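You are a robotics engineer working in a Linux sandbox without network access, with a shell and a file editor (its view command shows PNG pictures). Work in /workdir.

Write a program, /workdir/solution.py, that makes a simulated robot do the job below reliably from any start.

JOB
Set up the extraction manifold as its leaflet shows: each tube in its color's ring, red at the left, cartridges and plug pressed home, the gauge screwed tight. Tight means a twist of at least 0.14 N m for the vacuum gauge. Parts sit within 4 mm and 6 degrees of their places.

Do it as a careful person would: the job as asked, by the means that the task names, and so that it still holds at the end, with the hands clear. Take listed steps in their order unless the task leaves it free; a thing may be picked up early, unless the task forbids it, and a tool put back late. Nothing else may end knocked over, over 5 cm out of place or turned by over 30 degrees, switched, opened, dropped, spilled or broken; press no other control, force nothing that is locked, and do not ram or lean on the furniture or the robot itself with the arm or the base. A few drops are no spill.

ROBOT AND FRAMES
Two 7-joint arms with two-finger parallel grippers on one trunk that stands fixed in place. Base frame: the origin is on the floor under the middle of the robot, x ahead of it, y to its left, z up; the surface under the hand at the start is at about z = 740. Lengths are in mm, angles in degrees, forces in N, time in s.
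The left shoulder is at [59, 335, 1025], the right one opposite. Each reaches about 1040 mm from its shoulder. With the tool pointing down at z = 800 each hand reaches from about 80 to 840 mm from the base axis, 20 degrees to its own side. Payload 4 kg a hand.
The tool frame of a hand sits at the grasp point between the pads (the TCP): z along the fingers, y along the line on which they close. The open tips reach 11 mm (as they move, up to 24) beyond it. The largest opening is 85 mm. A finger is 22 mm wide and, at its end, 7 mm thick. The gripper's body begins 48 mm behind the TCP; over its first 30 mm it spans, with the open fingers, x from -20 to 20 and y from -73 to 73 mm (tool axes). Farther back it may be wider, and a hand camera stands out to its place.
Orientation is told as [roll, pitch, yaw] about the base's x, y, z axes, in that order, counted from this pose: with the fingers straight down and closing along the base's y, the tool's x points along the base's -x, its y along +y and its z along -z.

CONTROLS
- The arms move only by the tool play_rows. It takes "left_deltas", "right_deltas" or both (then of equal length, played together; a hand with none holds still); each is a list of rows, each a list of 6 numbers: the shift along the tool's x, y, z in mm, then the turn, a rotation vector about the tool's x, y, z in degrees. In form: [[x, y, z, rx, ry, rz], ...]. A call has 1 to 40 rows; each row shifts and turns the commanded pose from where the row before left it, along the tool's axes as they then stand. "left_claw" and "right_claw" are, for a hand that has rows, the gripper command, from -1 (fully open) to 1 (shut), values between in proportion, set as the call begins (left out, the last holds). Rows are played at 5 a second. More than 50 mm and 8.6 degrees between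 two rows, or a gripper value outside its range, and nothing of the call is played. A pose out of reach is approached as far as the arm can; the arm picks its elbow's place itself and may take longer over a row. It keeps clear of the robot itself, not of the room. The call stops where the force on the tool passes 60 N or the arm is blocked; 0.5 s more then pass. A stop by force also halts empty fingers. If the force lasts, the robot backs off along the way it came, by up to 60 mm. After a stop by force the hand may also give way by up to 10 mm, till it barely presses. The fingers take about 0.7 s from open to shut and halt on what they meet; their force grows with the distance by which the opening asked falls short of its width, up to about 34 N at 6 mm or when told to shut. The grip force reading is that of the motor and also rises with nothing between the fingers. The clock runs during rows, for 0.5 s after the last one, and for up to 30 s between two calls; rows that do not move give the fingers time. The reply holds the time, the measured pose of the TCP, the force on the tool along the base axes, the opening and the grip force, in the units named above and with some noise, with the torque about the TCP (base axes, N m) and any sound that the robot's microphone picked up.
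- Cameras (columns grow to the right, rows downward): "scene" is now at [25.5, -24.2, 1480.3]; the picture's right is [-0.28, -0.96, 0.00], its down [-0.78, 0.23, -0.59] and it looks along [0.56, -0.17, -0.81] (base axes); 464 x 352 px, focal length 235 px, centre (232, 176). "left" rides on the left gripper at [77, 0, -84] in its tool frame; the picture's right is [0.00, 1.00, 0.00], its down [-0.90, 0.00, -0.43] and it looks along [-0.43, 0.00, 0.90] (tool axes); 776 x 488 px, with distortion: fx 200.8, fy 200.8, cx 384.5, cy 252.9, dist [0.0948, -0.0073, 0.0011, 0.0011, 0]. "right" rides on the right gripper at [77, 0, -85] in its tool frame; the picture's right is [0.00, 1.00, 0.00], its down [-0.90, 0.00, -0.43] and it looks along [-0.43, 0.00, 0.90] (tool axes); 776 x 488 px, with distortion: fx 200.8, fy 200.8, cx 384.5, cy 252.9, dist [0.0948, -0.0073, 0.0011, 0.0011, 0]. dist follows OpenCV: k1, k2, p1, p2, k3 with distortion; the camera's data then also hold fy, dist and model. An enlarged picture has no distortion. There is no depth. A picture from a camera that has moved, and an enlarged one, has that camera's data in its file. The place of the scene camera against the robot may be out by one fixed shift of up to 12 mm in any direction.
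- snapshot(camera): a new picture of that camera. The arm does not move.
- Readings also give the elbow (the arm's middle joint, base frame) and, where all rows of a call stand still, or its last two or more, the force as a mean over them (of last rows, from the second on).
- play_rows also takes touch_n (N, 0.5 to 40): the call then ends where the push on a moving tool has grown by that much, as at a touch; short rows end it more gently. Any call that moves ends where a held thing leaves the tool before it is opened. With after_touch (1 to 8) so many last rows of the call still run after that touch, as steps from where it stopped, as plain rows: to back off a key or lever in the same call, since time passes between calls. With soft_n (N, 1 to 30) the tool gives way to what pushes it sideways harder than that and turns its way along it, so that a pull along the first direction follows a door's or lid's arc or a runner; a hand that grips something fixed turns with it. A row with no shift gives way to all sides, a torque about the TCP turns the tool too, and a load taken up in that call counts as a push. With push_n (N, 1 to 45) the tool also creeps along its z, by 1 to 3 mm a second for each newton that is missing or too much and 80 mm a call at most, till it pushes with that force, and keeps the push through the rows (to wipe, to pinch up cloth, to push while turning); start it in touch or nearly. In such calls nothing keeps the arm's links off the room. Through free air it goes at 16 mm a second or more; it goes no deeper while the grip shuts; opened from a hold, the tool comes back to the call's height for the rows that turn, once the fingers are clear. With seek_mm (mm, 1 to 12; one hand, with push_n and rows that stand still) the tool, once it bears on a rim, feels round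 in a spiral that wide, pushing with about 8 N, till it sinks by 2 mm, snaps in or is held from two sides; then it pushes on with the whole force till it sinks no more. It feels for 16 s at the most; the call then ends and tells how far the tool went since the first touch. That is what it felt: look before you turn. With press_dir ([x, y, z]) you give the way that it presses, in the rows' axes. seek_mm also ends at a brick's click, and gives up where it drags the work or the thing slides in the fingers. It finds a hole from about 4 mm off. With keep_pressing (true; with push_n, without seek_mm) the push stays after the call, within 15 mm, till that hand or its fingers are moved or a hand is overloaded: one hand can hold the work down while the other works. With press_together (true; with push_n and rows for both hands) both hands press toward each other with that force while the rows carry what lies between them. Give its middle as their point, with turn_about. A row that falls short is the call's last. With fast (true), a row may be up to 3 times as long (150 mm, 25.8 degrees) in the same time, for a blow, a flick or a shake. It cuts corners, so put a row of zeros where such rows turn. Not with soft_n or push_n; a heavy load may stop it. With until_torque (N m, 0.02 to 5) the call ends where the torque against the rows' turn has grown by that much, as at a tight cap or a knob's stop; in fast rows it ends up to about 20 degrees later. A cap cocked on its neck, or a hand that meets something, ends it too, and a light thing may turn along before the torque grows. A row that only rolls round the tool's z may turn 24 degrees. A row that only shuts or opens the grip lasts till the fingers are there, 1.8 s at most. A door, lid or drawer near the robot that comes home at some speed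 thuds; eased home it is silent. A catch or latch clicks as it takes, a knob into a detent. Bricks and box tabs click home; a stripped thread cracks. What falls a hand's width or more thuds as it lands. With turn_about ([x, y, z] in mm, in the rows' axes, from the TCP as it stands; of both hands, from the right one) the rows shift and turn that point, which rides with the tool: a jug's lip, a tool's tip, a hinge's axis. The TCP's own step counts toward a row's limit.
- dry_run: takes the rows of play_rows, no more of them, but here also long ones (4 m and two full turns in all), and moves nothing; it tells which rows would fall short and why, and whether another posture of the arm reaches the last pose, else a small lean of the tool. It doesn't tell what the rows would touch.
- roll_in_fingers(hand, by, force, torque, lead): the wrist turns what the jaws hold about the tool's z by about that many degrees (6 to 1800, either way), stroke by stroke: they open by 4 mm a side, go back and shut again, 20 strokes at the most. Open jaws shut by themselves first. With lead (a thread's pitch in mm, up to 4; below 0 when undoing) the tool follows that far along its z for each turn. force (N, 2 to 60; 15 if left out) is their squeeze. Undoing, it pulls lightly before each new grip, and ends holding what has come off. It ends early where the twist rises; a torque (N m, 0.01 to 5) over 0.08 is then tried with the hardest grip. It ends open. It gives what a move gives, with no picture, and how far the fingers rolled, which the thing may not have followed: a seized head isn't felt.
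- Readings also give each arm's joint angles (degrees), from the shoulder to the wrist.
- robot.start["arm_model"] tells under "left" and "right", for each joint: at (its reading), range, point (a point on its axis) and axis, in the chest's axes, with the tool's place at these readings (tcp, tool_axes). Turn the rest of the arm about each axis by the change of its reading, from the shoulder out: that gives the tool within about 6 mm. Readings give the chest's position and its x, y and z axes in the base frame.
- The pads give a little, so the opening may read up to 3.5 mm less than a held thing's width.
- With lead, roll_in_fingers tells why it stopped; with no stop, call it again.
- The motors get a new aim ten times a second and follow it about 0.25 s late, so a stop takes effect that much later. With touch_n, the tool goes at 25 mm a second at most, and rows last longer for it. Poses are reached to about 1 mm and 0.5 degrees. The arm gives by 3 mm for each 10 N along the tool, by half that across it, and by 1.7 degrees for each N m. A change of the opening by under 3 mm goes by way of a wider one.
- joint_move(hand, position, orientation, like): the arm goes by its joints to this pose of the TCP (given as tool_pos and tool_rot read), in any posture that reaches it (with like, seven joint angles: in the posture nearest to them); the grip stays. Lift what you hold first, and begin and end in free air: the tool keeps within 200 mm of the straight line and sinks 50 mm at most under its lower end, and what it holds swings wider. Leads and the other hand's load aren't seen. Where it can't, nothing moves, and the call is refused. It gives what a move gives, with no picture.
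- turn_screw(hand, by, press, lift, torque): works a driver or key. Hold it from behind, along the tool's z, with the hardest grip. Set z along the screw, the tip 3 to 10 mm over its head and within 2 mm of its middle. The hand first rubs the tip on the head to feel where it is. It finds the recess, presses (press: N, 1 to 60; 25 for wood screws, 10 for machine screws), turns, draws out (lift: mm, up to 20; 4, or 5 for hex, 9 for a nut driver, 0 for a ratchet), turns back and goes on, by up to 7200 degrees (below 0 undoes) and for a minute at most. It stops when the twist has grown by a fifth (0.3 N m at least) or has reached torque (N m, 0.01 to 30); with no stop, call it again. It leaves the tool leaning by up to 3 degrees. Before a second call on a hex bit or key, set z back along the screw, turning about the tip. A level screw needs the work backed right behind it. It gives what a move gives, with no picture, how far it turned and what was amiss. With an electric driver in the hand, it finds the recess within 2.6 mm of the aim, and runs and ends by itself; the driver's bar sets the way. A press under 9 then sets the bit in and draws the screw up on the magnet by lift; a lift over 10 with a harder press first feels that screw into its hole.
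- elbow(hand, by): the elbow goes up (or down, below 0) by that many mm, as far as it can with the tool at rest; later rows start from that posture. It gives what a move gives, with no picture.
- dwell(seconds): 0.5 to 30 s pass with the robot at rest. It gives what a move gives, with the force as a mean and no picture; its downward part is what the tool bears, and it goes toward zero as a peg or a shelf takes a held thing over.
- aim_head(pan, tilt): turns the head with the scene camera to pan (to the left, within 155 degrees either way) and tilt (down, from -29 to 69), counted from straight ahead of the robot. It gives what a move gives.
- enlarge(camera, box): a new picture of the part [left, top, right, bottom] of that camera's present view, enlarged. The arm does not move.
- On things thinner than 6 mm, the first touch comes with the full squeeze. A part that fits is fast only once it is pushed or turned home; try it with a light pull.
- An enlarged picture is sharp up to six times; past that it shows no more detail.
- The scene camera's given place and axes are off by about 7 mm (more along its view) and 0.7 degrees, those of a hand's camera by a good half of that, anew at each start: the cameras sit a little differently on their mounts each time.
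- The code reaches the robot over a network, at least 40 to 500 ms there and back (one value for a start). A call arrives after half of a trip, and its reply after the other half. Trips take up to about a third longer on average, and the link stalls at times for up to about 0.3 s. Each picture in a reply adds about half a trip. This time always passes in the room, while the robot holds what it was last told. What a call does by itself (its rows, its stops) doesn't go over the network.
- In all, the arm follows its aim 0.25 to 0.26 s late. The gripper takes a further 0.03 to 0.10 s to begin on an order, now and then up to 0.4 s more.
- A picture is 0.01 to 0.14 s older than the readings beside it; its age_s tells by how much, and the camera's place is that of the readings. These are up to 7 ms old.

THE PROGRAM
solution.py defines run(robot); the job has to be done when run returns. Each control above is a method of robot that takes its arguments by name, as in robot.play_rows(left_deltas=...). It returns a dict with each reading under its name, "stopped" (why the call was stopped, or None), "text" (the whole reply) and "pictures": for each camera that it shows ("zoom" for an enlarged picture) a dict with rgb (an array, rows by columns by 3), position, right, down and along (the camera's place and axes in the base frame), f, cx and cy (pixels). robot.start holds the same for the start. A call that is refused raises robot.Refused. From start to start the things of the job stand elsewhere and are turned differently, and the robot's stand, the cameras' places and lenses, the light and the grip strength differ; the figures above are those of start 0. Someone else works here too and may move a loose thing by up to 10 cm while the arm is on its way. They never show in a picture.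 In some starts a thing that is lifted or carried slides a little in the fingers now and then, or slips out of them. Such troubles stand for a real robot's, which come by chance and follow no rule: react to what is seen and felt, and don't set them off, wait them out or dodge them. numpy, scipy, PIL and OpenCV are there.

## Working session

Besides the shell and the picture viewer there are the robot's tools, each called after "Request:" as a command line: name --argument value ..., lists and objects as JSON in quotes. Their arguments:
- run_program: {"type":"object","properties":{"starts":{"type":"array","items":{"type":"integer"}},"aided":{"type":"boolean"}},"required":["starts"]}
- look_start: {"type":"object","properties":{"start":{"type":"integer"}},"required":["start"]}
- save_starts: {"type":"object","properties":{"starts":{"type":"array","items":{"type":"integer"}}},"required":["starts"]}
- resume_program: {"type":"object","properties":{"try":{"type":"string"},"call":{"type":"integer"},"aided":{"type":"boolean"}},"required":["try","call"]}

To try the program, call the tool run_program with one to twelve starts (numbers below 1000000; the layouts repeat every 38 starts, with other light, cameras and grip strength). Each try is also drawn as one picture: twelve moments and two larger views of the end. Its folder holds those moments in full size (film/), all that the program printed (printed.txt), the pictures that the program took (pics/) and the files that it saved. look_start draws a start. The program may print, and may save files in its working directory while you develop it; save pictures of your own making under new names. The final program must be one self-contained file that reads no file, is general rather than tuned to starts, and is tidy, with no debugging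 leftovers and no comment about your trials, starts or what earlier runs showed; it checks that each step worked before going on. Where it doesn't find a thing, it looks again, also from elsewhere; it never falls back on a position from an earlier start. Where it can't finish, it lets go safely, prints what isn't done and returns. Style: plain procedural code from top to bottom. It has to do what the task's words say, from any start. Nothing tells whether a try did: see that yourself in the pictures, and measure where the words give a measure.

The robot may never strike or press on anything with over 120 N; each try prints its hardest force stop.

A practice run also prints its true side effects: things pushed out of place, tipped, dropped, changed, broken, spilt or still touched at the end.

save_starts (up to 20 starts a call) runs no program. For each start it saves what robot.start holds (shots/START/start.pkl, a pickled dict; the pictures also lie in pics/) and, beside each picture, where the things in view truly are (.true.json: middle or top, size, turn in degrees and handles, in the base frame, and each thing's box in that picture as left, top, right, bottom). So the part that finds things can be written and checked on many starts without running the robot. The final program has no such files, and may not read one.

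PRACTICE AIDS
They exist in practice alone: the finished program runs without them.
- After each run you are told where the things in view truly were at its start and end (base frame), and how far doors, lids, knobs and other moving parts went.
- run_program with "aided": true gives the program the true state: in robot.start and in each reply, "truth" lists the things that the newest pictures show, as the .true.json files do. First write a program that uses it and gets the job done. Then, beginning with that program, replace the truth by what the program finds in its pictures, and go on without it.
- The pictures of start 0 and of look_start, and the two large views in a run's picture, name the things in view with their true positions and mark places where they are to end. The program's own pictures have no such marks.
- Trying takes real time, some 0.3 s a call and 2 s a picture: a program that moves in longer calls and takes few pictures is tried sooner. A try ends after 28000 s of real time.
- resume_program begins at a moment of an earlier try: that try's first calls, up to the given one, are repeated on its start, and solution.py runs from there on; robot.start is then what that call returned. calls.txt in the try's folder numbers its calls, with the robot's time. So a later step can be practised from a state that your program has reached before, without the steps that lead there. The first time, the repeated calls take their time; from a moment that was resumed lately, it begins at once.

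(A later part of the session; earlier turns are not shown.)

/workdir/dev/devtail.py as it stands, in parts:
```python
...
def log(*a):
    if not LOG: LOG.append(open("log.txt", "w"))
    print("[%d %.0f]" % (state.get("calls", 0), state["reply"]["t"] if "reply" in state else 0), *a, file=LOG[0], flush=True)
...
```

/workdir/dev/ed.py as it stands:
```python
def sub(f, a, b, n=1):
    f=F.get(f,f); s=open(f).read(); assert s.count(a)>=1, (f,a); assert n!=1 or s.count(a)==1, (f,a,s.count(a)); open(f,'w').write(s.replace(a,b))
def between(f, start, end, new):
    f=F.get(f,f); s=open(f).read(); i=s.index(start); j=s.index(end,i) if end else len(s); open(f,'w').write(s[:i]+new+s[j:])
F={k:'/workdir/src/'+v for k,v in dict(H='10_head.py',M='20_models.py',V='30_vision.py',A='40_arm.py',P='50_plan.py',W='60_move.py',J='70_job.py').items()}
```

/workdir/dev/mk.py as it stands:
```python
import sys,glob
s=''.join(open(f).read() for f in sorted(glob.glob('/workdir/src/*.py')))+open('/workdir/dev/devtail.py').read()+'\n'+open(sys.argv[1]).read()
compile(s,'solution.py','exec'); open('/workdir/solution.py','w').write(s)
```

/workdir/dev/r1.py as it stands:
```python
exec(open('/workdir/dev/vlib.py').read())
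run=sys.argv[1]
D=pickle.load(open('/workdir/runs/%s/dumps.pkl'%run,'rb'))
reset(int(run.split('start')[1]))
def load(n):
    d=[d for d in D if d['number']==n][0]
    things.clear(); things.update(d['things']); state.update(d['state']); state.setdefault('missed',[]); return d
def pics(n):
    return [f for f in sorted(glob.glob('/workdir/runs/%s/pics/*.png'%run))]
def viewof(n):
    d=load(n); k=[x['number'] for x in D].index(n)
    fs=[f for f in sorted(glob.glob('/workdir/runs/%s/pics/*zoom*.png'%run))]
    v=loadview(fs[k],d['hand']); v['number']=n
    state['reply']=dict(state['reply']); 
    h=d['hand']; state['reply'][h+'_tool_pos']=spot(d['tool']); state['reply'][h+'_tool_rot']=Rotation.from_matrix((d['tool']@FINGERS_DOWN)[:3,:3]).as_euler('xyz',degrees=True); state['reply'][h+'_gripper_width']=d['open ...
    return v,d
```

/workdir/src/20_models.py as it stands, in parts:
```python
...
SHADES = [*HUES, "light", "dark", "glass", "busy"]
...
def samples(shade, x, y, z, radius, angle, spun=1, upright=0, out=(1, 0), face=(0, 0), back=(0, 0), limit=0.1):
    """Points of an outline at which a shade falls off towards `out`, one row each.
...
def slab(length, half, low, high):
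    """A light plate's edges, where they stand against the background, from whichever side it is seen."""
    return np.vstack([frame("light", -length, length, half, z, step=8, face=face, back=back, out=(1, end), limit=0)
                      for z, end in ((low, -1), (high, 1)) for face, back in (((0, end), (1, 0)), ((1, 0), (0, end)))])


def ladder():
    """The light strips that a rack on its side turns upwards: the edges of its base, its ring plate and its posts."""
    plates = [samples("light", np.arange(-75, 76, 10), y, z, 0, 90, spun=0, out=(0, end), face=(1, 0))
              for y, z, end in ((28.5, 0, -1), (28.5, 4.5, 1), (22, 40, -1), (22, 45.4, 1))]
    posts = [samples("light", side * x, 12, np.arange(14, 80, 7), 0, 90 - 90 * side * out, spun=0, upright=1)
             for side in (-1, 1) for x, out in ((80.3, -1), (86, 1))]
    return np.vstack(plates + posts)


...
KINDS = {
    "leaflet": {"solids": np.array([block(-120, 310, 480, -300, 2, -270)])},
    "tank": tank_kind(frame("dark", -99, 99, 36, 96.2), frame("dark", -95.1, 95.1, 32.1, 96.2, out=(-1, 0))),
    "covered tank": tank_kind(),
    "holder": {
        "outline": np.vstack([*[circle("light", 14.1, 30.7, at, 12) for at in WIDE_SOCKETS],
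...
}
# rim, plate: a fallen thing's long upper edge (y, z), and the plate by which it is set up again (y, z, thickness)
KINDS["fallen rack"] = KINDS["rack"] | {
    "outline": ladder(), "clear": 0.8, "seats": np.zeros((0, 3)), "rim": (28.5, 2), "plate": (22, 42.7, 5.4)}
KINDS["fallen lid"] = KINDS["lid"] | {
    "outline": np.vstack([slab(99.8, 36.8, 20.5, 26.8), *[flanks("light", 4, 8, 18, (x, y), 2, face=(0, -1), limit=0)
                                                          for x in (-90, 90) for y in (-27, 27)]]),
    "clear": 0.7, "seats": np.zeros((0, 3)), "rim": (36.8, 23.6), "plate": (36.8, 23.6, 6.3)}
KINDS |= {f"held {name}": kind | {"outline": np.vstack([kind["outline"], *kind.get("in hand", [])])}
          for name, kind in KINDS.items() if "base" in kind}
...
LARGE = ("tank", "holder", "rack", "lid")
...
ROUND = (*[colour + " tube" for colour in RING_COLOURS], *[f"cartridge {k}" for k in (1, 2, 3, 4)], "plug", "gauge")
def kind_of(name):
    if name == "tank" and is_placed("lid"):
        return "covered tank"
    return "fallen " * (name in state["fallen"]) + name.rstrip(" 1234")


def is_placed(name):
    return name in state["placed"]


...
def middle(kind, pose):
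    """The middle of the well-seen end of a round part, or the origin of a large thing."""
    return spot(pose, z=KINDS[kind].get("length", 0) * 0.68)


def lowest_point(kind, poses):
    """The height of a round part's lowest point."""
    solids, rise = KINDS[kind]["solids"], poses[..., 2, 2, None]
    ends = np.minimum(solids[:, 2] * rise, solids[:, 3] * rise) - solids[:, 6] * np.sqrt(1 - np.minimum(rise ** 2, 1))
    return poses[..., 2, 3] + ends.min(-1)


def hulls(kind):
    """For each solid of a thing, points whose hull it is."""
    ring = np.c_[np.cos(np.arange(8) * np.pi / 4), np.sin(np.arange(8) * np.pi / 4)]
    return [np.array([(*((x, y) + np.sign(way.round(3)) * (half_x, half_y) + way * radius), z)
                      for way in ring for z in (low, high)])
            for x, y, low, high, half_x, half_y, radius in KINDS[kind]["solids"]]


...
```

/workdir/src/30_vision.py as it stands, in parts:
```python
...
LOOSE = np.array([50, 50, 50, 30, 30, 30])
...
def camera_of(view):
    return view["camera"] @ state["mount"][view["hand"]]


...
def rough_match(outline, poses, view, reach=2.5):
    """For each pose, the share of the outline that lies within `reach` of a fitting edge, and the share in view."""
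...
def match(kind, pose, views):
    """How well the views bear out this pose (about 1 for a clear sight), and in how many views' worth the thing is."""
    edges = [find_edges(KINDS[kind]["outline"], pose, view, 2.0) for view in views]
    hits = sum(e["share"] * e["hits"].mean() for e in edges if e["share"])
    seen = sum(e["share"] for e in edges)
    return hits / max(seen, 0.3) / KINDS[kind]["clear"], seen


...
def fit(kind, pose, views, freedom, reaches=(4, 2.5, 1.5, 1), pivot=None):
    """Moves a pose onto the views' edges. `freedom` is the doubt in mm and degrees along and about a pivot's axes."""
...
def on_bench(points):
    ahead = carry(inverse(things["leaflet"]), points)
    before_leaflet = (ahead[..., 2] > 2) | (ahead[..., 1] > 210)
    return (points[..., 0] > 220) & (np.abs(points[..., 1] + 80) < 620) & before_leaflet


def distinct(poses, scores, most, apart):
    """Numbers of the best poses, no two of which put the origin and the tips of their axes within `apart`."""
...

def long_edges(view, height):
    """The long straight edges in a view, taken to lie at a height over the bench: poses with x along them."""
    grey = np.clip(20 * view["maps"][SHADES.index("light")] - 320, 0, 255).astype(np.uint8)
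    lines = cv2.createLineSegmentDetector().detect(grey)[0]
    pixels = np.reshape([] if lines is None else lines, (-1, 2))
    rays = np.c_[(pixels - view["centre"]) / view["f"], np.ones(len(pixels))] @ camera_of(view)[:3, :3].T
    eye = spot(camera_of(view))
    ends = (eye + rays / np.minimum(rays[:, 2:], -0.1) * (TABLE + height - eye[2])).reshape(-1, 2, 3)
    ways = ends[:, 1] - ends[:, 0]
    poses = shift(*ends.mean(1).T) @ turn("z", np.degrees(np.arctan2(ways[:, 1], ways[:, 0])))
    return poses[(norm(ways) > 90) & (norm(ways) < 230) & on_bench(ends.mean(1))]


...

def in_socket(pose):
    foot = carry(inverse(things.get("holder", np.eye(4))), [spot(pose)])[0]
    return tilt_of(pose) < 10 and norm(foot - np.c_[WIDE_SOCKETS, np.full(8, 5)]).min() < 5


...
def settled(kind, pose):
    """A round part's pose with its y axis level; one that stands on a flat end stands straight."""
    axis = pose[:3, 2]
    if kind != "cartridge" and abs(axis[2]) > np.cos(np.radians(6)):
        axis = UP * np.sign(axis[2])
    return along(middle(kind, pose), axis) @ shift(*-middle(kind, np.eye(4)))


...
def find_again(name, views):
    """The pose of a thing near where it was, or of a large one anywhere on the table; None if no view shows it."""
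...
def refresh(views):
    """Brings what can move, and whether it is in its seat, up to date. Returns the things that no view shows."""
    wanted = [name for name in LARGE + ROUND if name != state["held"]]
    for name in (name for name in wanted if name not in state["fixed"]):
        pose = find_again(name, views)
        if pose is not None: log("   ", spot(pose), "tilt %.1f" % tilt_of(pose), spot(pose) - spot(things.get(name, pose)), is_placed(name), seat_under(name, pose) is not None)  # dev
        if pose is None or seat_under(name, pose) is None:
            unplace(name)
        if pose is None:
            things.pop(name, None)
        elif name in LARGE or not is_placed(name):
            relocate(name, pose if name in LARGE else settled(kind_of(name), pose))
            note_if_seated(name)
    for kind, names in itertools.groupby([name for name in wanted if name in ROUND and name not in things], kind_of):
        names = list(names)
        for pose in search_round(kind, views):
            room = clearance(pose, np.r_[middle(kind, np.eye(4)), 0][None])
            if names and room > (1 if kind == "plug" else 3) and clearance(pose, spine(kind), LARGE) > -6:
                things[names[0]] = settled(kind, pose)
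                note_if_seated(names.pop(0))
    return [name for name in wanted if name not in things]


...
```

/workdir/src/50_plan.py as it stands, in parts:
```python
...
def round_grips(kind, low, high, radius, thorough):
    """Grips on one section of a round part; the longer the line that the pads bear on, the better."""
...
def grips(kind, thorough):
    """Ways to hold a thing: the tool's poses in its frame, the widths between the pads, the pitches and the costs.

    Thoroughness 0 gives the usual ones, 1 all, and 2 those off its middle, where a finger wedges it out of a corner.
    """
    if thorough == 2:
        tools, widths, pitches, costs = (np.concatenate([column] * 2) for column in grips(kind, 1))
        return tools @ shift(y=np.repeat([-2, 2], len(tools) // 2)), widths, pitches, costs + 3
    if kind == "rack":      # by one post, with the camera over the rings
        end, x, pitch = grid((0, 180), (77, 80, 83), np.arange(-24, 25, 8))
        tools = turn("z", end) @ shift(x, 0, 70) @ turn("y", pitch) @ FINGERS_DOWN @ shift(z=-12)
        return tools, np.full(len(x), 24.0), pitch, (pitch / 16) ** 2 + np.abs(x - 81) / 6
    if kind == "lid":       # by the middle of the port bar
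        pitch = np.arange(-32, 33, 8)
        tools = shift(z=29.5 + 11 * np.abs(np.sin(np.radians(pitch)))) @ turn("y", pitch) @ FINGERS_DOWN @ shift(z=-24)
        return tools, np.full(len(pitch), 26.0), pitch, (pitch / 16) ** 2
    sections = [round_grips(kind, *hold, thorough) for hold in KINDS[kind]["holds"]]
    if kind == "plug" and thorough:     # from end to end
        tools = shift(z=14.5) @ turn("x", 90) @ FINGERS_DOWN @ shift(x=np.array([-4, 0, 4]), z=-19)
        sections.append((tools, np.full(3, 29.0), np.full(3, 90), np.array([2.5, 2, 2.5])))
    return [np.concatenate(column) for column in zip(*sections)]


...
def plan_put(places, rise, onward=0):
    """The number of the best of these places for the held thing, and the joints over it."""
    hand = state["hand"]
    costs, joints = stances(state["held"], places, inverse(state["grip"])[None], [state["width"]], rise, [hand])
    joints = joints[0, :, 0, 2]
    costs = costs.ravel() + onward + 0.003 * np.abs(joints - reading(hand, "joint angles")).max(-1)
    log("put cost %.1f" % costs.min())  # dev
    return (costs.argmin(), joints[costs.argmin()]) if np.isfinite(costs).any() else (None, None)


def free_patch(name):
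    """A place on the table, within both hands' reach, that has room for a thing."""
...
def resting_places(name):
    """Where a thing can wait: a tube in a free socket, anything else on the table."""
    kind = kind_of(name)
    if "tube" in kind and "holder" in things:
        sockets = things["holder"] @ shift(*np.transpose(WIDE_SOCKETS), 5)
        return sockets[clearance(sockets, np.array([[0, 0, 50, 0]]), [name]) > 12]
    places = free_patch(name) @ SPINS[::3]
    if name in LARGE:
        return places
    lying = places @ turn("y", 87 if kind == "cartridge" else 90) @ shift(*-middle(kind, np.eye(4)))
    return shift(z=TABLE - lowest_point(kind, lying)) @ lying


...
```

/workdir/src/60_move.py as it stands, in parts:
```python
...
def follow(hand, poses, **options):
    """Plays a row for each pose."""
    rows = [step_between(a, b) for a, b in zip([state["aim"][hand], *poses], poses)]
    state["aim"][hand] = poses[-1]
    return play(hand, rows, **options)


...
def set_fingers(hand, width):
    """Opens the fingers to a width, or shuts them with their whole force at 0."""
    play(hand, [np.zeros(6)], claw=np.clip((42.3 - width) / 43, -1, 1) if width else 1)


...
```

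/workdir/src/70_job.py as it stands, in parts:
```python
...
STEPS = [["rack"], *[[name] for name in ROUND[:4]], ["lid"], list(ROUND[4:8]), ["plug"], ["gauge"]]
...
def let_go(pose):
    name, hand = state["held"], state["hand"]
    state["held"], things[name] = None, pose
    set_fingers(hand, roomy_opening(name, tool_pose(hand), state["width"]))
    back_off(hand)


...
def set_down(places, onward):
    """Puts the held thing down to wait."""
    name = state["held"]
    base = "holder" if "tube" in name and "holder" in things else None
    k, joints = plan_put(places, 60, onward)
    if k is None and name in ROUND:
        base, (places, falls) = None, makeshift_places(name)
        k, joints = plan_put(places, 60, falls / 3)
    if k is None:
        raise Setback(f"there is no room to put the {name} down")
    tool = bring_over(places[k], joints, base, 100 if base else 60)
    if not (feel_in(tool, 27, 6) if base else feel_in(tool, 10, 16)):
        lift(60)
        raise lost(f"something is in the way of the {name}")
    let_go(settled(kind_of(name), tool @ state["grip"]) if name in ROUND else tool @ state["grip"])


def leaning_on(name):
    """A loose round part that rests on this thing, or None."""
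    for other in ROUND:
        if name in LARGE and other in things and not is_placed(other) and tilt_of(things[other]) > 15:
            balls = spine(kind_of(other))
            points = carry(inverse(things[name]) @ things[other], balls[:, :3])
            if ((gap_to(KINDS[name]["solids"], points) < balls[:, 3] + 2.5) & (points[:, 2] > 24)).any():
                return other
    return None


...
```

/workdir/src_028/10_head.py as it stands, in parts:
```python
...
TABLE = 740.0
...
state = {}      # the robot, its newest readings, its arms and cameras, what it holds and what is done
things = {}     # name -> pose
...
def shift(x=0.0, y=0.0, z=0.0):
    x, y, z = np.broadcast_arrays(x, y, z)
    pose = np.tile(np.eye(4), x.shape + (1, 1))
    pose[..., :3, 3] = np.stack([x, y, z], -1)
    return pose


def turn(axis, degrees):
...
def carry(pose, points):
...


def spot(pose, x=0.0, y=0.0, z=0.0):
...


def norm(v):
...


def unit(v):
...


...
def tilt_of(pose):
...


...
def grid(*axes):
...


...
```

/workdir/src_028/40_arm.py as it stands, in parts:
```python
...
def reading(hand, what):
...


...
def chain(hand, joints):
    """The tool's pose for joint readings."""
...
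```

View /tmp/m.png

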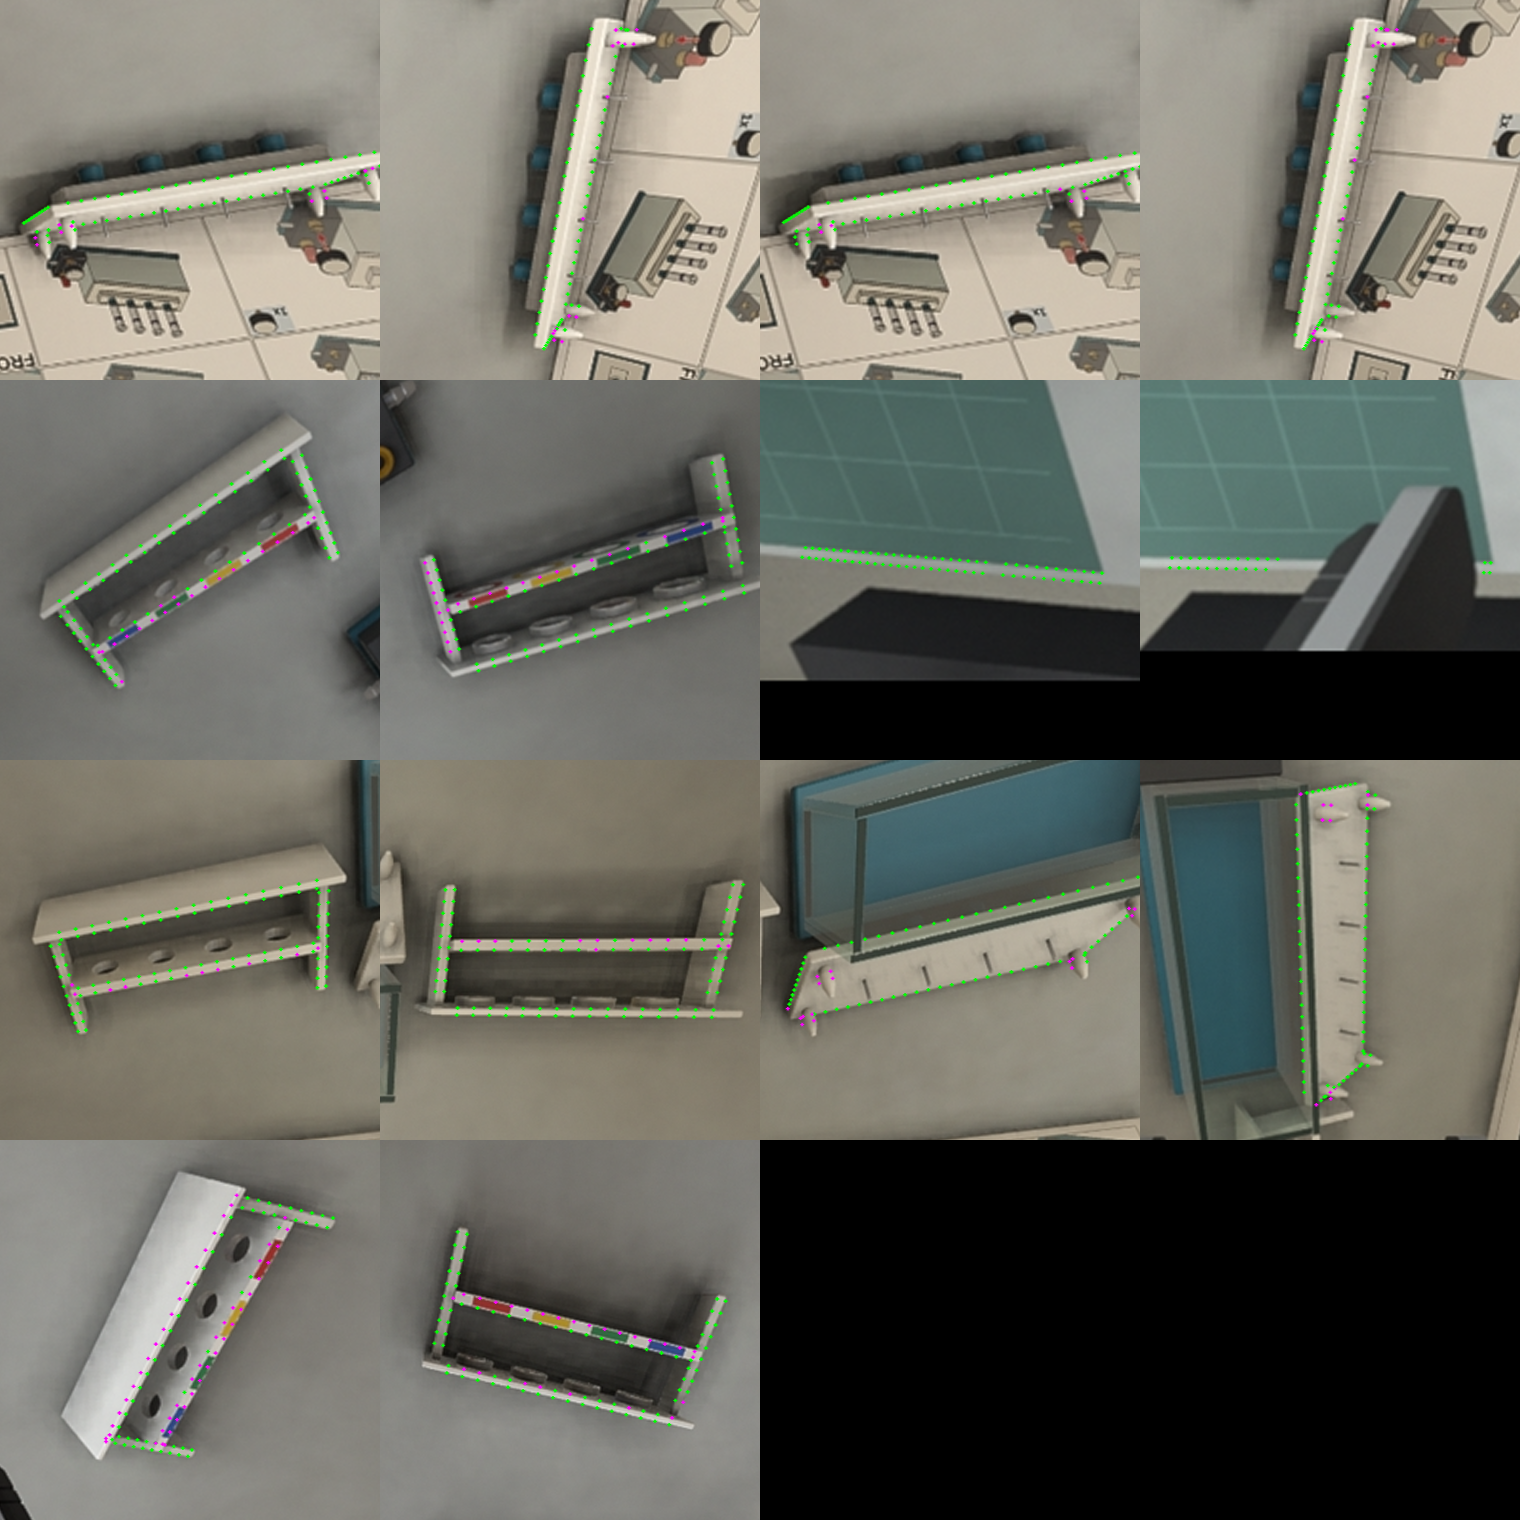

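```bash
cd /workdir; export OMP_NUM_THREADS=1 OPENBLAS_NUM_THREADS=1; cat > /tmp/e.py <<'EOF'
exec(open('/workdir/dev/ed.py').read())
between('M','    plates = [samples("light", np.arange(-75','    posts = [','''    between_rings = (-76, -41, -35, -3, 3, 35, 41, 76)
    plates = [samples("light", xs, y, z, 0, 90, spun=0, out=(0, end), face=(1, 0))
              for xs, y, edges in ((np.arange(-85, 86, 10), 28.5, (0, 4.3)), (between_rings, 22, (39.2, 45.4)))
              for z, end in zip(edges, (-1, 1))]
''')
between('M','# rim, plate:','KINDS |= {f"held','''# rim, plate: a fallen thing's long upper edge (y, z), and the plate by which it is set up again (y, z, thickness)
KINDS |= {"fallen rack": KINDS["rack"] | {"outline": ladder(), "clear": 0.75, "seats": np.zeros((0, 3)),
                                          "rolls": [99], "rim": (28.5, 2), "plate": (22, 42.3, 6)},
          "fallen lid": KINDS["lid"] | {"outline": slab(99.8, 36.8, 20.5, 26.8), "seats": np.zeros((0, 3)),
                                        "rolls": range(19, 140, 15), "rim": (36.8, 23.6), "plate": (36.8, 23.6, 6.3)}}
''')
between('M','def lowest_point','def hulls','''def lowest_point(kind, poses):
    if "length" not in KINDS[kind]:
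        return carry(poses, np.vstack(hulls(kind)))[..., 2].min(-1)
    solids, rise = KINDS[kind]["solids"], poses[..., 2, 2, None]
    ends = np.minimum(solids[:, 2] * rise, solids[:, 3] * rise) - solids[:, 6] * np.sqrt(1 - np.minimum(rise ** 2, 1))
    return poses[..., 2, 3] + ends.min(-1)


''')
between('V','def long_edges','def in_socket','''def long_edges(view, heights):
    """The long straight edges in a view, taken to lie at each of these heights: poses with x along them."""
    grey = np.clip(20 * view["maps"][SHADES.index("light")] - 320, 0, 255).astype(np.uint8)
    lines = cv2.createLineSegmentDetector().detect(grey)[0]
    pixels = np.reshape([] if lines is None else lines, (-1, 2))
    rays = np.c_[(pixels - view["centre"]) / view["f"], np.ones(len(pixels))] @ camera_of(view)[:3, :3].T
    eye = spot(camera_of(view))
    ends = eye + np.multiply.outer(heights - eye[2], rays / np.minimum(rays[:, 2:], -0.1)).reshape(len(heights), -1, 2, 3)
    middles, ways = ends.mean(2), ends[:, :, 1] - ends[:, :, 0]
    poses = shift(*np.moveaxis(middles, -1, 0)) @ turn("z", np.degrees(np.arctan2(ways[..., 1], ways[..., 0])))
    return poses[:, (norm(ways[0]) > 90) & (norm(ways[0]) < 230) & on_bench(middles[0])]


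def search_fallen(kind, views):
    """The pose of a rack or lid that has rolled over about its length, with its y axis upwards; or None."""
    outline, poses = KINDS[kind]["outline"], []
    lying = turn("x", KINDS[kind]["rolls"]) @ shift(0, *-np.array(KINDS[kind]["rim"]))
    flip, slide, aside = grid((0, 180), range(-48, 49, 6), (-2, 2))
    for view in views:
        rims = long_edges(view, TABLE - 1.5 - lowest_point(kind, lying))
        guesses = (rims[:, :, None] @ turn("z", flip) @ shift(slide, aside) @ lying[:, None, None]).reshape(-1, 4, 4)
        poses.append(guesses[distinct(guesses, rough_match(outline[::3], guesses, view)[0], 24, 8)])
    poses = np.concatenate(poses)
    hits, seen = np.sum([rough_match(outline, poses, view, 3.0) for view in views], axis=0)
    fits = [(0.6, None)]
    for pose in poses[distinct(poses, hits / (seen + 0.7), 16, 12)]:
        pose = fit(kind, pose, views, LOOSE, (6, 4, 2.5, 1.5))
        score, seen = match(kind, pose, views)
        if abs(lowest_point(kind, pose) - TABLE + 1.5) < 6:
            fits.append((score * seen / (seen + 0.7), pose))
    log("search", kind, [(round(float(s), 2), spot(p).round().tolist(), round(tilt_of(p))) for s, p in sorted(fits[1:], key=lambda x: -x[0])[:4]])  # dev
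    return max(fits, key=lambda item: item[0])[1]


''')
sub('V','''    for name in (name for name in wanted if name not in state["fixed"]):
        pose = find_again(name, views)
''','''    for name in (name for name in wanted if name not in state["fixed"]):
        if name in state["fallen"]:
            state["fallen"].remove(name)
            things.pop(name, None)
        pose = find_again(name, views)
        if pose is None and name in ("rack", "lid"):
            state["fallen"].add(name)
            pose = search_fallen(kind_of(name), views)
''')
sub('P','''    sections = [round_grips(''','''    if "fallen" in kind:    # by the upper edge of a plate
        (y, z, thickness), (side, x, pitch) = KINDS[kind]["plate"], grid((0, 180), (-19, 0, 19), range(-45, 46, 15))
        tools = shift(x, y - 15, z) @ turn("x", 90) @ turn("z", side) @ turn("y", pitch) @ shift(z=-24)
        return tools, np.full(len(x), thickness), pitch, (pitch / 30) ** 2 + np.abs(x) / 19
    sections = [round_grips(''')
sub('P','''    if name in LARGE:
        return places
    lying = places @ turn("y", 87 if kind == "cartridge" else 90) @ shift(*-middle(kind, np.eye(4)))
    return shift(z=TABLE - lowest_point(kind, lying)) @ lying
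''','''    if name in state["fallen"]:     # still held by its edge, it leans so little that it sinks upright
        places = places @ turn("x", 24)
    elif name in ROUND:
        places = places @ turn("y", 87 if kind == "cartridge" else 90) @ shift(*-middle(kind, np.eye(4)))
    return shift(z=TABLE - lowest_point(kind, places)) @ places
''')
sub('J','''    let_go(settled(kind_of(name), tool @ state["grip"]) if name in ROUND else tool @ state["grip"])
''','''    let_go(settled(kind_of(name), tool @ state["grip"]) if name in ROUND else tool @ state["grip"])
    state["stale"] |= name in state["fallen"]
''')
sub('P','''    log("put cost %.1f" % costs.min())  # dev''','''    log("put cost %.1f" % costs.min(initial=np.inf))  # dev''')
sub('J','''        if name in LARGE and other in things and not is_placed(other)''','''        if name in LARGE and other in things and not is_placed(other)''')
EOF
python /tmp/e.py; python dev/fa.py | cut -c1-170
```

```text
028_start66 rack [497.0, -179.0, 794.0] 0
search fallen rack [(0.36, [474.0, -169.0, 771.0], 94), (0.33, [526.0, -189.0, 771.0], 102), (0.32, [471.0, -189.0, 771.0], 99), (0.32, [475.0, -200.0, 770.0], 92)]
028_start66 lid [794.0, -112.0, 765.0] 139
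search fallen lid [(0.86, [809.0, -112.0, 788.0], 139), (0.86, [809.0, -112.0, 788.0], 139), (0.8, [808.0, -109.0, 789.0], 139), (0.7, [809.0, -136.0, 788.0], 139)]
   err [-2.54 -0.02  2.52] 138.9 5.7s [[1.1, 1.0], [0.9, 1.0], [0.0, 0.0], [1.0, 1.0], [1.0, 1.0], [1.0, 1.0], [0.0, 0.0], [0.9, 1.0]]
028_start66 rack [497.0, -179.0, 794.0] 0
search fallen rack [(0.35, [526.0, -189.0, 771.0], 103), (0.34, [472.0, -170.0, 771.0], 97), (0.33, [470.0, -189.0, 772.0], 100), (0.33, [474.0, -200.0, 771.0], 92)]
028_start66 lid [794.0, -112.0, 765.0] 139
search fallen lid [(0.85, [809.0, -111.0, 788.0], 139), (0.85, [809.0, -111.0, 788.0], 139), (0.85, [809.0, -112.0, 788.0], 139), (0.71, [809.0, -98.0, 788.0], 139)]
   err [-2.77  0.44  2.64] 138.8 5.6s [[1.0, 1.0], [0.9, 1.0], [0.0, 0.0], [1.0, 1.0], [0.8, 1.0], [1.0, 1.0], [0.0, 0.0], [1.0, 1.0]]
029_start77 rack [544.0, -381.0, 763.0] 99
search fallen rack [(0.9, [506.0, -395.0, 769.0], 99), (0.53, [520.0, -427.0, 769.0], 97), (0.53, [502.0, -384.0, 769.0], 99), (0.51, [513.0, -413.0, 769.0], 101)]
   err [-0.99  0.16 -0.77] 99.5 0.9s [[1.1, 1.0], [1.0, 0.7], [1.0, 1.0], [1.0, 1.0], [0.0, 0.0], [0.0, 0.0], [1.1, 0.4], [0.6, 0.2]]
029_start77 lid [654.0, -48.0, 776.0] 65
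search fallen lid [(0.73, [629.0, -53.0, 766.0], 65), (0.73, [629.0, -52.0, 766.0], 65), (0.72, [672.0, -45.0, 786.0], 115), (0.6, [674.0, -45.0, 790.0], 123)]
   err [-0.45 -0.15  1.45] 65.1 7.6s [[0.8, 0.7], [1.0, 1.0], [0.7, 1.0], [0.8, 0.4], [1.0, 1.0], [0.6, 1.0], [0.8, 1.0], [0.6, 1.0]]
029_start81 rack [572.0, -373.0, 763.0] 99
search fallen rack [(0.95, [533.0, -373.0, 768.0], 98), (0.6, [533.0, -357.0, 768.0], 96), (0.6, [534.0, -390.0, 767.0], 96), (0.58, [533.0, -345.0, 768.0], 96)]
   err [ 0.27  0.87 -1.14] 98.1 0.8s [[1.2, 1.0], [1.1, 0.7], [1.2, 1.0], [1.1, 1.0], [0.0, 0.0], [0.0, 0.0], [1.0, 0.4], [0.6, 0.2]]
029_start81 lid [590.0, -162.0, 765.0] 139
search fallen lid [(0.99, [608.0, -161.0, 785.0], 139), (0.72, [608.0, -174.0, 785.0], 139), (0.68, [607.0, -146.0, 785.0], 139), (0.68, [609.0, -191.0, 785.0], 139)]
   err [-0.06  0.67 -0.31] 139.2 4.6s [[1.1, 1.0], [1.1, 1.0], [1.1, 1.0], [1.1, 1.0], [1.1, 0.8], [1.0, 0.3], [1.1, 1.0], [1.1, 1.0]]
029_start85 rack [472.0, -412.0, 763.0] 99
search fallen rack [(0.72, [481.0, -374.0, 768.0], 98), (0.39, [446.0, -367.0, 768.0], 96), (0.38, [492.0, -374.0, 769.0], 102), (0.37, [476.0, -399.0, 767.0], 105)]
   err [ 0.73 -0.68 -0.62] 97.6 0.8s [[0.8, 1.0], [0.7, 0.3], [0.8, 1.0], [1.0, 1.0], [0.0, 0.0], [0.0, 0.0], [0.8, 0.4], [0.0, 0.0]]
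029_start85 lid [719.0, -201.0, 767.0] 0
search fallen lid [(0.99, [719.0, -202.0, 741.0], 0), (0.36, [467.0, -375.0, 787.0], 139), (0.36, [468.0, -394.0, 776.0], 95), (0.34, [486.0, -398.0, 776.0], 94)]
   err [-0.13 -0.63  0.67] 0.1 5.0s [[1.0, 1.0], [1.1, 1.0], [1.1, 0.6], [1.1, 0.8], [1.1, 0.8], [1.1, 0.9], [1.2, 0.5], [1.0, 1.0]]
029_start80 rack [421.0, -202.0, 780.0] 0
search fallen rack [(0.36, [570.0, -89.0, 770.0], 106), (0.34, [570.0, -61.0, 771.0], 104), (0.24, [590.0, -66.0, 768.0], 97), (0.24, [604.0, -74.0, 768.0], 102)]
029_start80 lid [626.0, -72.0, 767.0] 0
search fallen lid [(0.94, [626.0, -73.0, 740.0], 1), (0.93, [625.0, -73.0, 741.0], 2), (0.62, [624.0, -32.0, 742.0], 4), (0.59, [449.0, -214.0, 784.0], 118)]
   err [ 0.37 -1.05  0.17] 0.6 4.9s [[0.8, 0.7], [1.0, 1.0], [1.1, 1.0], [1.0, 0.8], [0.8, 1.0], [1.2, 0.8], [1.1, 1.0], [1.1, 1.0]]
```

```bash
cd /workdir; export OMP_NUM_THREADS=1 OPENBLAS_NUM_THREADS=1; cat > dev/x_inj.py <<'EOF'
# fault injection: opens the fingers in mid-carry
RNG=[None]; LEFT={}
plain_swing=swing
def swing(hand,pose,joints):
    name=state['held']
    if RNG[0] is None: RNG[0]=np.random.default_rng(int(abs(state['robot'].start['left_tool_pos'][0]*10)))
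    rng=RNG[0]
    if name in state['fallen']: LEFT[name]=0
    if name and hand==state['hand'] and LEFT.get(name,0)>0 and (name in LARGE or rng.random()<.6):
        LEFT[name]-=1
        part=rng.uniform(.6,1) if name in LARGE else rng.uniform(.2,.9)
        q=reading(hand,'joint angles'); q=q+part*(joints-q); plain_swing(hand,chain(hand,q),q)
        way=unit((spot(free_patch(name))-spot(things[name]))*(1,1,0))*rng.uniform(5,35)
        log('DROP',name,spot(things[name]),way); state['held']=None
        follow(hand,[shift(*(way*j+(0,0,8*j)))@state['aim'][hand]@turn('z',4*j)@turn('x',5*j*(name in LARGE)) for j in (1,2,3)],claw=-0.3)
        state['held']=name; set_fingers(hand,0)
    plain_swing(hand,pose,joints)
EOF
cp dev/x_inj.py dev/x_big.py; cat >> dev/x_big.py <<'EOF'
LEFT.update(rack=4,lid=4)
STEPS[:]=[['rack'],['lid']]
def tighten(): state['tight']=0.0
EOF
python dev/mk.py dev/x_big.py
```

```text
(no output)
```

Request:
run_program --starts '[77,80,85,87]' --aided true

```text
start 77: the program ran to its end; ended at 1891 s after 655 calls; force stops 0; side effects: spe rack was dropped, not set down; spe lid was dropped, not set down; picture: runs/030_start77/film.png
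truly, at the start (base frame, mm): glass manifold tank middle [574.0, -142.0, 788.0], turned -58.0 degrees; tube rack middle [560.0, -423.0, 780.0], turned -34.0 degrees; manifold lid middle [736.0, -61.0, 767.0], turned 91.0 degrees; red collection tube middle [648.0, 155.0, 782.0], turned -90.0 degrees; yellow collection tube middle [560.0, 154.0, 782.0], turned -90.0 degrees; green collection tube middle [692.0, 155.0, 782.0], turned -90.0 degrees; blue collection tube middle [604.0, 154.0, 782.0], turned -90.0 degrees; extraction cartridge middle [375.0, 27.0, 749.0], turned -117.0 degrees; extraction cartridge middle [594.0, 27.0, 749.0], turned 89.0 degrees; extraction cartridge middle [650.0, 109.0, 782.0], turned -90.0 degrees; extraction cartridge middle [694.0, 109.0, 782.0], turned -90.0 degrees; vacuum gauge middle [730.0, 232.0, 758.0], turned -122.0 degrees; vent plug middle [742.0, 106.0, 765.0], turned -90.0 degrees; parts holder middle [652.0, 131.0, 756.0], turned -90.0 degrees
truly, at the end (base frame, mm): glass manifold tank middle [574.0, -142.0, 788.0], turned -58.0 degrees; tube rack middle [558.0, -120.0, 794.0], turned -58.0 degrees; manifold lid middle [624.0, -68.0, 815.0], turned 42.0 degrees; red collection tube middle [648.0, 155.0, 782.0], turned -90.0 degrees; yellow collection tube middle [560.0, 154.0, 782.0], turned -90.0 degrees; green collection tube middle [692.0, 155.0, 782.0], turned -90.0 degrees; blue collection tube middle [604.0, 154.0, 782.0], turned -90.0 degrees; extraction cartridge middle [375.0, 27.0, 749.0], turned -117.0 degrees; extraction cartridge middle [562.0, -2.0, 749.0], turned -121.0 degrees; extraction cartridge middle [650.0, 109.0, 782.0], turned -90.0 degrees; extraction cartridge middle [694.0, 109.0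, 782.0], turned -90.0 degrees; vacuum gauge middle [730.0, 232.0, 758.0], turned -122.0 degrees; vent plug middle [742.0, 106.0, 765.0], turned -90.0 degrees; cover nut middle [625.0, -622.0, 847.0], turned -90.0 degrees; pump head cover middle [625.0, -680.0, 838.0], turned -90.0 degrees; rotor spider middle [619.0, -680.0, 833.0], turned -90.0 degrees
Trying again: the rack has slipped out of the fingers.
Trying again: the rack has slipped out of the fingers.
Trying again: the rack has slipped out of the fingers.
Trying again: the rack has slipped out of the fingers.
Trying again: the lid has slipped out of the fingers.
Trying again: the lid has slipped out of the fingers.
Trying again: the lid has slipped out of the fingers.
Trying again: the lid has slipped out of the fingers.
Trying again: the fallen lid is not in sight.
Trying again: the fallen lid is not in sight.
Trying again: the fallen lid is not in sight.
Trying again: the fallen lid is not in sight.
Trying again: the fallen lid is not in sight.
Trying again: the fallen lid is not in sight.
Trying again: the fallen lid is not in sight.
Trying again: the fallen lid is not in sight.
Trying again: the fallen lid is not in sight.
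Trying again: the fallen lid is not in sight.
Not done: the lid in its place, the gauge screwed tight.

start 80: the program ran to its end; ended at 739 s after 306 calls; force stops 0; side effects: spe lid was dropped, not set down; spe rack was dropped, not set down; picture: runs/030_start80/film.png
truly, at the start (base frame, mm): glass manifold tank middle [539.0, -93.0, 788.0], turned -86.0 degrees; tube rack middle [405.0, -329.0, 780.0], turned -86.0 degrees; manifold lid middle [658.0, -72.0, 767.0], turned -85.0 degrees; red collection tube middle [622.0, 165.0, 782.0], turned -75.0 degrees; yellow collection tube middle [537.0, 142.0, 782.0], turned -75.0 degrees; green collection tube middle [665.0, 177.0, 782.0], turned -75.0 degrees; blue collection tube middle [580.0, 153.0, 782.0], turned -75.0 degrees; extraction cartridge middle [403.0, -6.0, 749.0], turned -138.0 degrees; extraction cartridge middle [594.0, 109.0, 782.0], turned -75.0 degrees; extraction cartridge middle [636.0, 121.0, 782.0], turned -75.0 degrees; extraction cartridge middle [679.0, 133.0, 782.0], turned -75.0 degrees; vacuum gauge middle [713.0, 190.0, 770.0], turned -75.0 degrees; vent plug middle [737.0, 118.0, 755.0], turned -174.0 degrees; parts holder middle [632.0, 143.0, 756.0], turned -75.0 degrees; manifold leaflet middle [830.0, -161.0, 873.0], turned -91.0 degrees
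truly, at the end (base frame, mm): glass manifold tank middle [539.0, -93.0, 788.0], turned -86.0 degrees; tube rack middle [537.0, -67.0, 794.0], turned -86.0 degrees; manifold lid middle [537.0, -66.0, 844.0], turned -86.0 degrees; red collection tube middle [622.0, 165.0, 782.0], turned -75.0 degrees; yellow collection tube middle [537.0, 142.0, 782.0], turned -75.0 degrees; green collection tube middle [665.0, 177.0, 782.0], turned -75.0 degrees; blue collection tube middle [580.0, 153.0, 782.0], turned -75.0 degrees; extraction cartridge middle [403.0, -6.0, 749.0], turned -138.0 degrees; extraction cartridge middle [594.0, 109.0, 782.0], turned -75.0 degrees; extraction cartridge middle [636.0, 121.0, 782.0], turned -75.0 degrees; extraction cartridge middle [679.0, 133.0, 782.0], turned -75.0 degrees; vacuum gauge middle [713.0, 190.0, 770.0], turned -75.0 degrees; vent plug middle [737.0, 118.0, 755.0], turned -174.0 degrees; cover nut middle [575.0, -622.0, 847.0], turned -90.0 degrees; pump head cover middle [575.0, -680.0, 838.0], turned -90.0 degrees; rotor spider middle [569.0, -680.0, 833.0], turned -90.0 degrees
Trying again: the rack has slipped out of the fingers.
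Trying again: the rack has slipped out of the fingers.
Trying again: the rack has slipped out of the fingers.
Trying again: the rack has slipped out of the fingers.
Trying again: the lid has slipped out of the fingers.
Trying again: the lid has slipped out of the fingers.
Trying again: the lid has slipped out of the fingers.
Trying again: the lid has slipped out of the fingers.
The manifold is set up; the gauge is tight at 0.00 N m.

start 85: the program ran to its end; ended at 1300 s after 529 calls; force stops 0; side effects: spe rack was dropped, not set down; picture: runs/030_start85/film.png
truly, at the start (base frame, mm): glass manifold tank middle [450.0, -165.0, 788.0], turned 0.0 degrees; tube rack middle [479.0, -395.0, 780.0], turned 135.0 degrees; manifold lid middle [670.0, -190.0, 767.0], turned 96.0 degrees; red collection tube middle [605.0, 98.0, 782.0], turned -90.0 degrees; yellow collection tube middle [517.0, 98.0, 782.0], turned -90.0 degrees; green collection tube middle [649.0, 98.0, 782.0], turned -90.0 degrees; blue collection tube middle [561.0, 98.0, 782.0], turned -90.0 degrees; extraction cartridge middle [402.0, 13.0, 749.0], turned 0.0 degrees; extraction cartridge middle [470.0, -34.0, 749.0], turned 29.0 degrees; extraction cartridge middle [552.0, -46.0, 749.0], turned 65.0 degrees; extraction cartridge middle [670.0, -12.0, 749.0], turned 158.0 degrees; vacuum gauge middle [707.0, 161.0, 758.0], turned -10.0 degrees; parts holder middle [609.0, 74.0, 756.0], turned -90.0 degrees
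truly, at the end (base frame, mm): glass manifold tank middle [450.0, -165.0, 788.0], turned 0.0 degrees; tube rack middle [423.0, -166.0, 794.0], turned 0.0 degrees; manifold lid middle [754.0, -177.0, 776.0], turned 85.0 degrees; red collection tube middle [605.0, 98.0, 782.0], turned -90.0 degrees; yellow collection tube middle [517.0, 98.0, 782.0], turned -90.0 degrees; green collection tube middle [649.0, 98.0, 782.0], turned -90.0 degrees; blue collection tube middle [561.0, 98.0, 782.0], turned -90.0 degrees; extraction cartridge middle [402.0, 13.0, 749.0], turned 0.0 degrees; extraction cartridge middle [470.0, -34.0, 749.0], turned 29.0 degrees; extraction cartridge middle [552.0, -46.0, 749.0], turned 65.0 degrees; extraction cartridge middle [670.0, -12.0, 749.0], turned 158.0 degrees; vacuum gauge middle [707.0, 161.0, 758.0], turned -10.0 degrees; cover nut middle [575.0, -672.0, 847.0], turned -90.0 degrees; pump head cover middle [575.0, -730.0, 838.0], turned -90.0 degrees; blue t-shirt middle [468.0, 607.0, 784.0], its own corners (two of the hem, then the upper outer ends) [[562.0, 616.0, 744.0], [458.0, 588.0, 742.0], [549.0, 736.0, 752.0], [537.0, 547.0, 741.0]], the middle of its top edge [357.0, 640.0, 744.0], 12% lying open; rotor spider middle [569.0, -730.0, 833.0], turned -90.0 degrees
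Trying again: the rack has slipped out of the fingers.
Trying again: the rack has slipped out of the fingers.
Trying again: the rack has slipped out of the fingers.
Trying again: the rack has slipped out of the fingers.
Trying again: the lid has slipped out of the fingers.
Trying again: the lid is not where it was.
Trying again: the way to the lid is blocked.
Trying again: the way to the lid is blocked.
Trying again: the way to the lid is blocked.
Trying again: the way to the lid is blocked.
Trying again: the way to the lid is blocked.
Trying again: the way to the lid is blocked.
Trying again: the way to the lid is blocked.
Trying again: the way to the lid is blocked.
Trying again: the way to the lid is blocked.
Trying again: the way to the lid is blocked.
Trying again: the way to the lid is blocked.
Trying again: the way to the lid is blocked.
Not done: the lid in its place, the gauge screwed tight.

start 87: the program ran to its end; ended at 564 s after 228 calls; force stops 0; side effects: spe lid was dropped, not set down; spe rack was dropped, not set down; picture: runs/030_start87/film.png
truly, at the start (base frame, mm): glass manifold tank middle [526.0, -124.0, 788.0], turned -91.0 degrees; tube rack middle [501.0, -351.0, 780.0], turned -34.0 degrees; manifold lid middle [673.0, -173.0, 767.0], turned -81.0 degrees; red collection tube middle [605.0, 98.0, 782.0], turned -90.0 degrees; yellow collection tube middle [517.0, 98.0, 782.0], turned -90.0 degrees; green collection tube middle [649.0, 98.0, 782.0], turned -90.0 degrees; blue collection tube middle [561.0, 98.0, 782.0], turned -90.0 degrees; extraction cartridge middle [377.0, -81.0, 749.0], turned 148.0 degrees; extraction cartridge middle [563.0, 51.0, 782.0], turned -90.0 degrees; extraction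 cartridge middle [643.0, -12.0, 749.0], turned 74.0 degrees; extraction cartridge middle [651.0, 52.0, 782.0], turned -90.0 degrees; vacuum gauge middle [669.0, 164.0, 758.0], turned -116.0 degrees; vent plug middle [725.0, 16.0, 748.0], turned 18.0 degrees; parts holder middle [609.0, 74.0, 756.0], turned -90.0 degrees
truly, at the end (base frame, mm): glass manifold tank middle [526.0, -124.0, 788.0], turned -91.0 degrees; tube rack middle [528.0, -96.0, 794.0], turned -91.0 degrees; manifold lid middle [689.0, -175.0, 765.0], turned -92.0 degrees; red collection tube middle [605.0, 98.0, 782.0], turned -90.0 degrees; yellow collection tube middle [517.0, 98.0, 782.0], turned -90.0 degrees; green collection tube middle [649.0, 98.0, 782.0], turned -90.0 degrees; blue collection tube middle [561.0, 98.0, 782.0], turned -90.0 degrees; extraction cartridge middle [377.0, -81.0, 749.0], turned 148.0 degrees; extraction cartridge middle [563.0, 51.0, 782.0], turned -90.0 degrees; extraction cartridge middle [643.0, -12.0, 749.0], turned 74.0 degrees; extraction cartridge middle [651.0, 52.0, 782.0], turned -90.0 degrees; vacuum gauge middle [669.0, 164.0, 758.0], turned -116.0 degrees; vent plug middle [725.0, 16.0, 748.0], turned 18.0 degrees; manifold leaflet middle [863.0, -230.0, 873.0], turned -88.0 degrees; blue t-shirt middle [468.0, 607.0, 784.0], its own corners (two of the hem, then the upper outer ends) [[562.0, 616.0, 744.0], [458.0, 588.0, 742.0], [549.0, 736.0, 752.0], [537.0, 547.0, 741.0]], the middle of its top edge [357.0, 640.0, 744.0], 12% lying open; parts holder middle [609.0, 74.0, 756.0], turned -90.0 degrees
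Trying again: the rack has slipped out of the fingers.
Trying again: the rack has slipped out of the fingers.
Trying again: the rack has slipped out of the fingers.
Trying again: the rack has slipped out of the fingers.
Trying again: the lid has slipped out of the fingers.
Trying again: the lid is not where it was.
Trying again: there is no room to put the lid down.
Trying again: there is no room to put the lid down.
Trying again: there is no room to put the lid down.
Trying again: there is no room to put the lid down.
Trying again: there is no room to put the lid down.
Trying again: there is no room to put the lid down.
Trying again: there is no room to put the lid down.
Trying again: there is no room to put the lid down.
Trying again: there is no room to put the lid down.
Trying again: there is no room to put the lid down.
Trying again: there is no room to put the lid down.
Trying again: there is no room to put the lid down.
Not done: the lid in its place, the gauge screwed tight.
```

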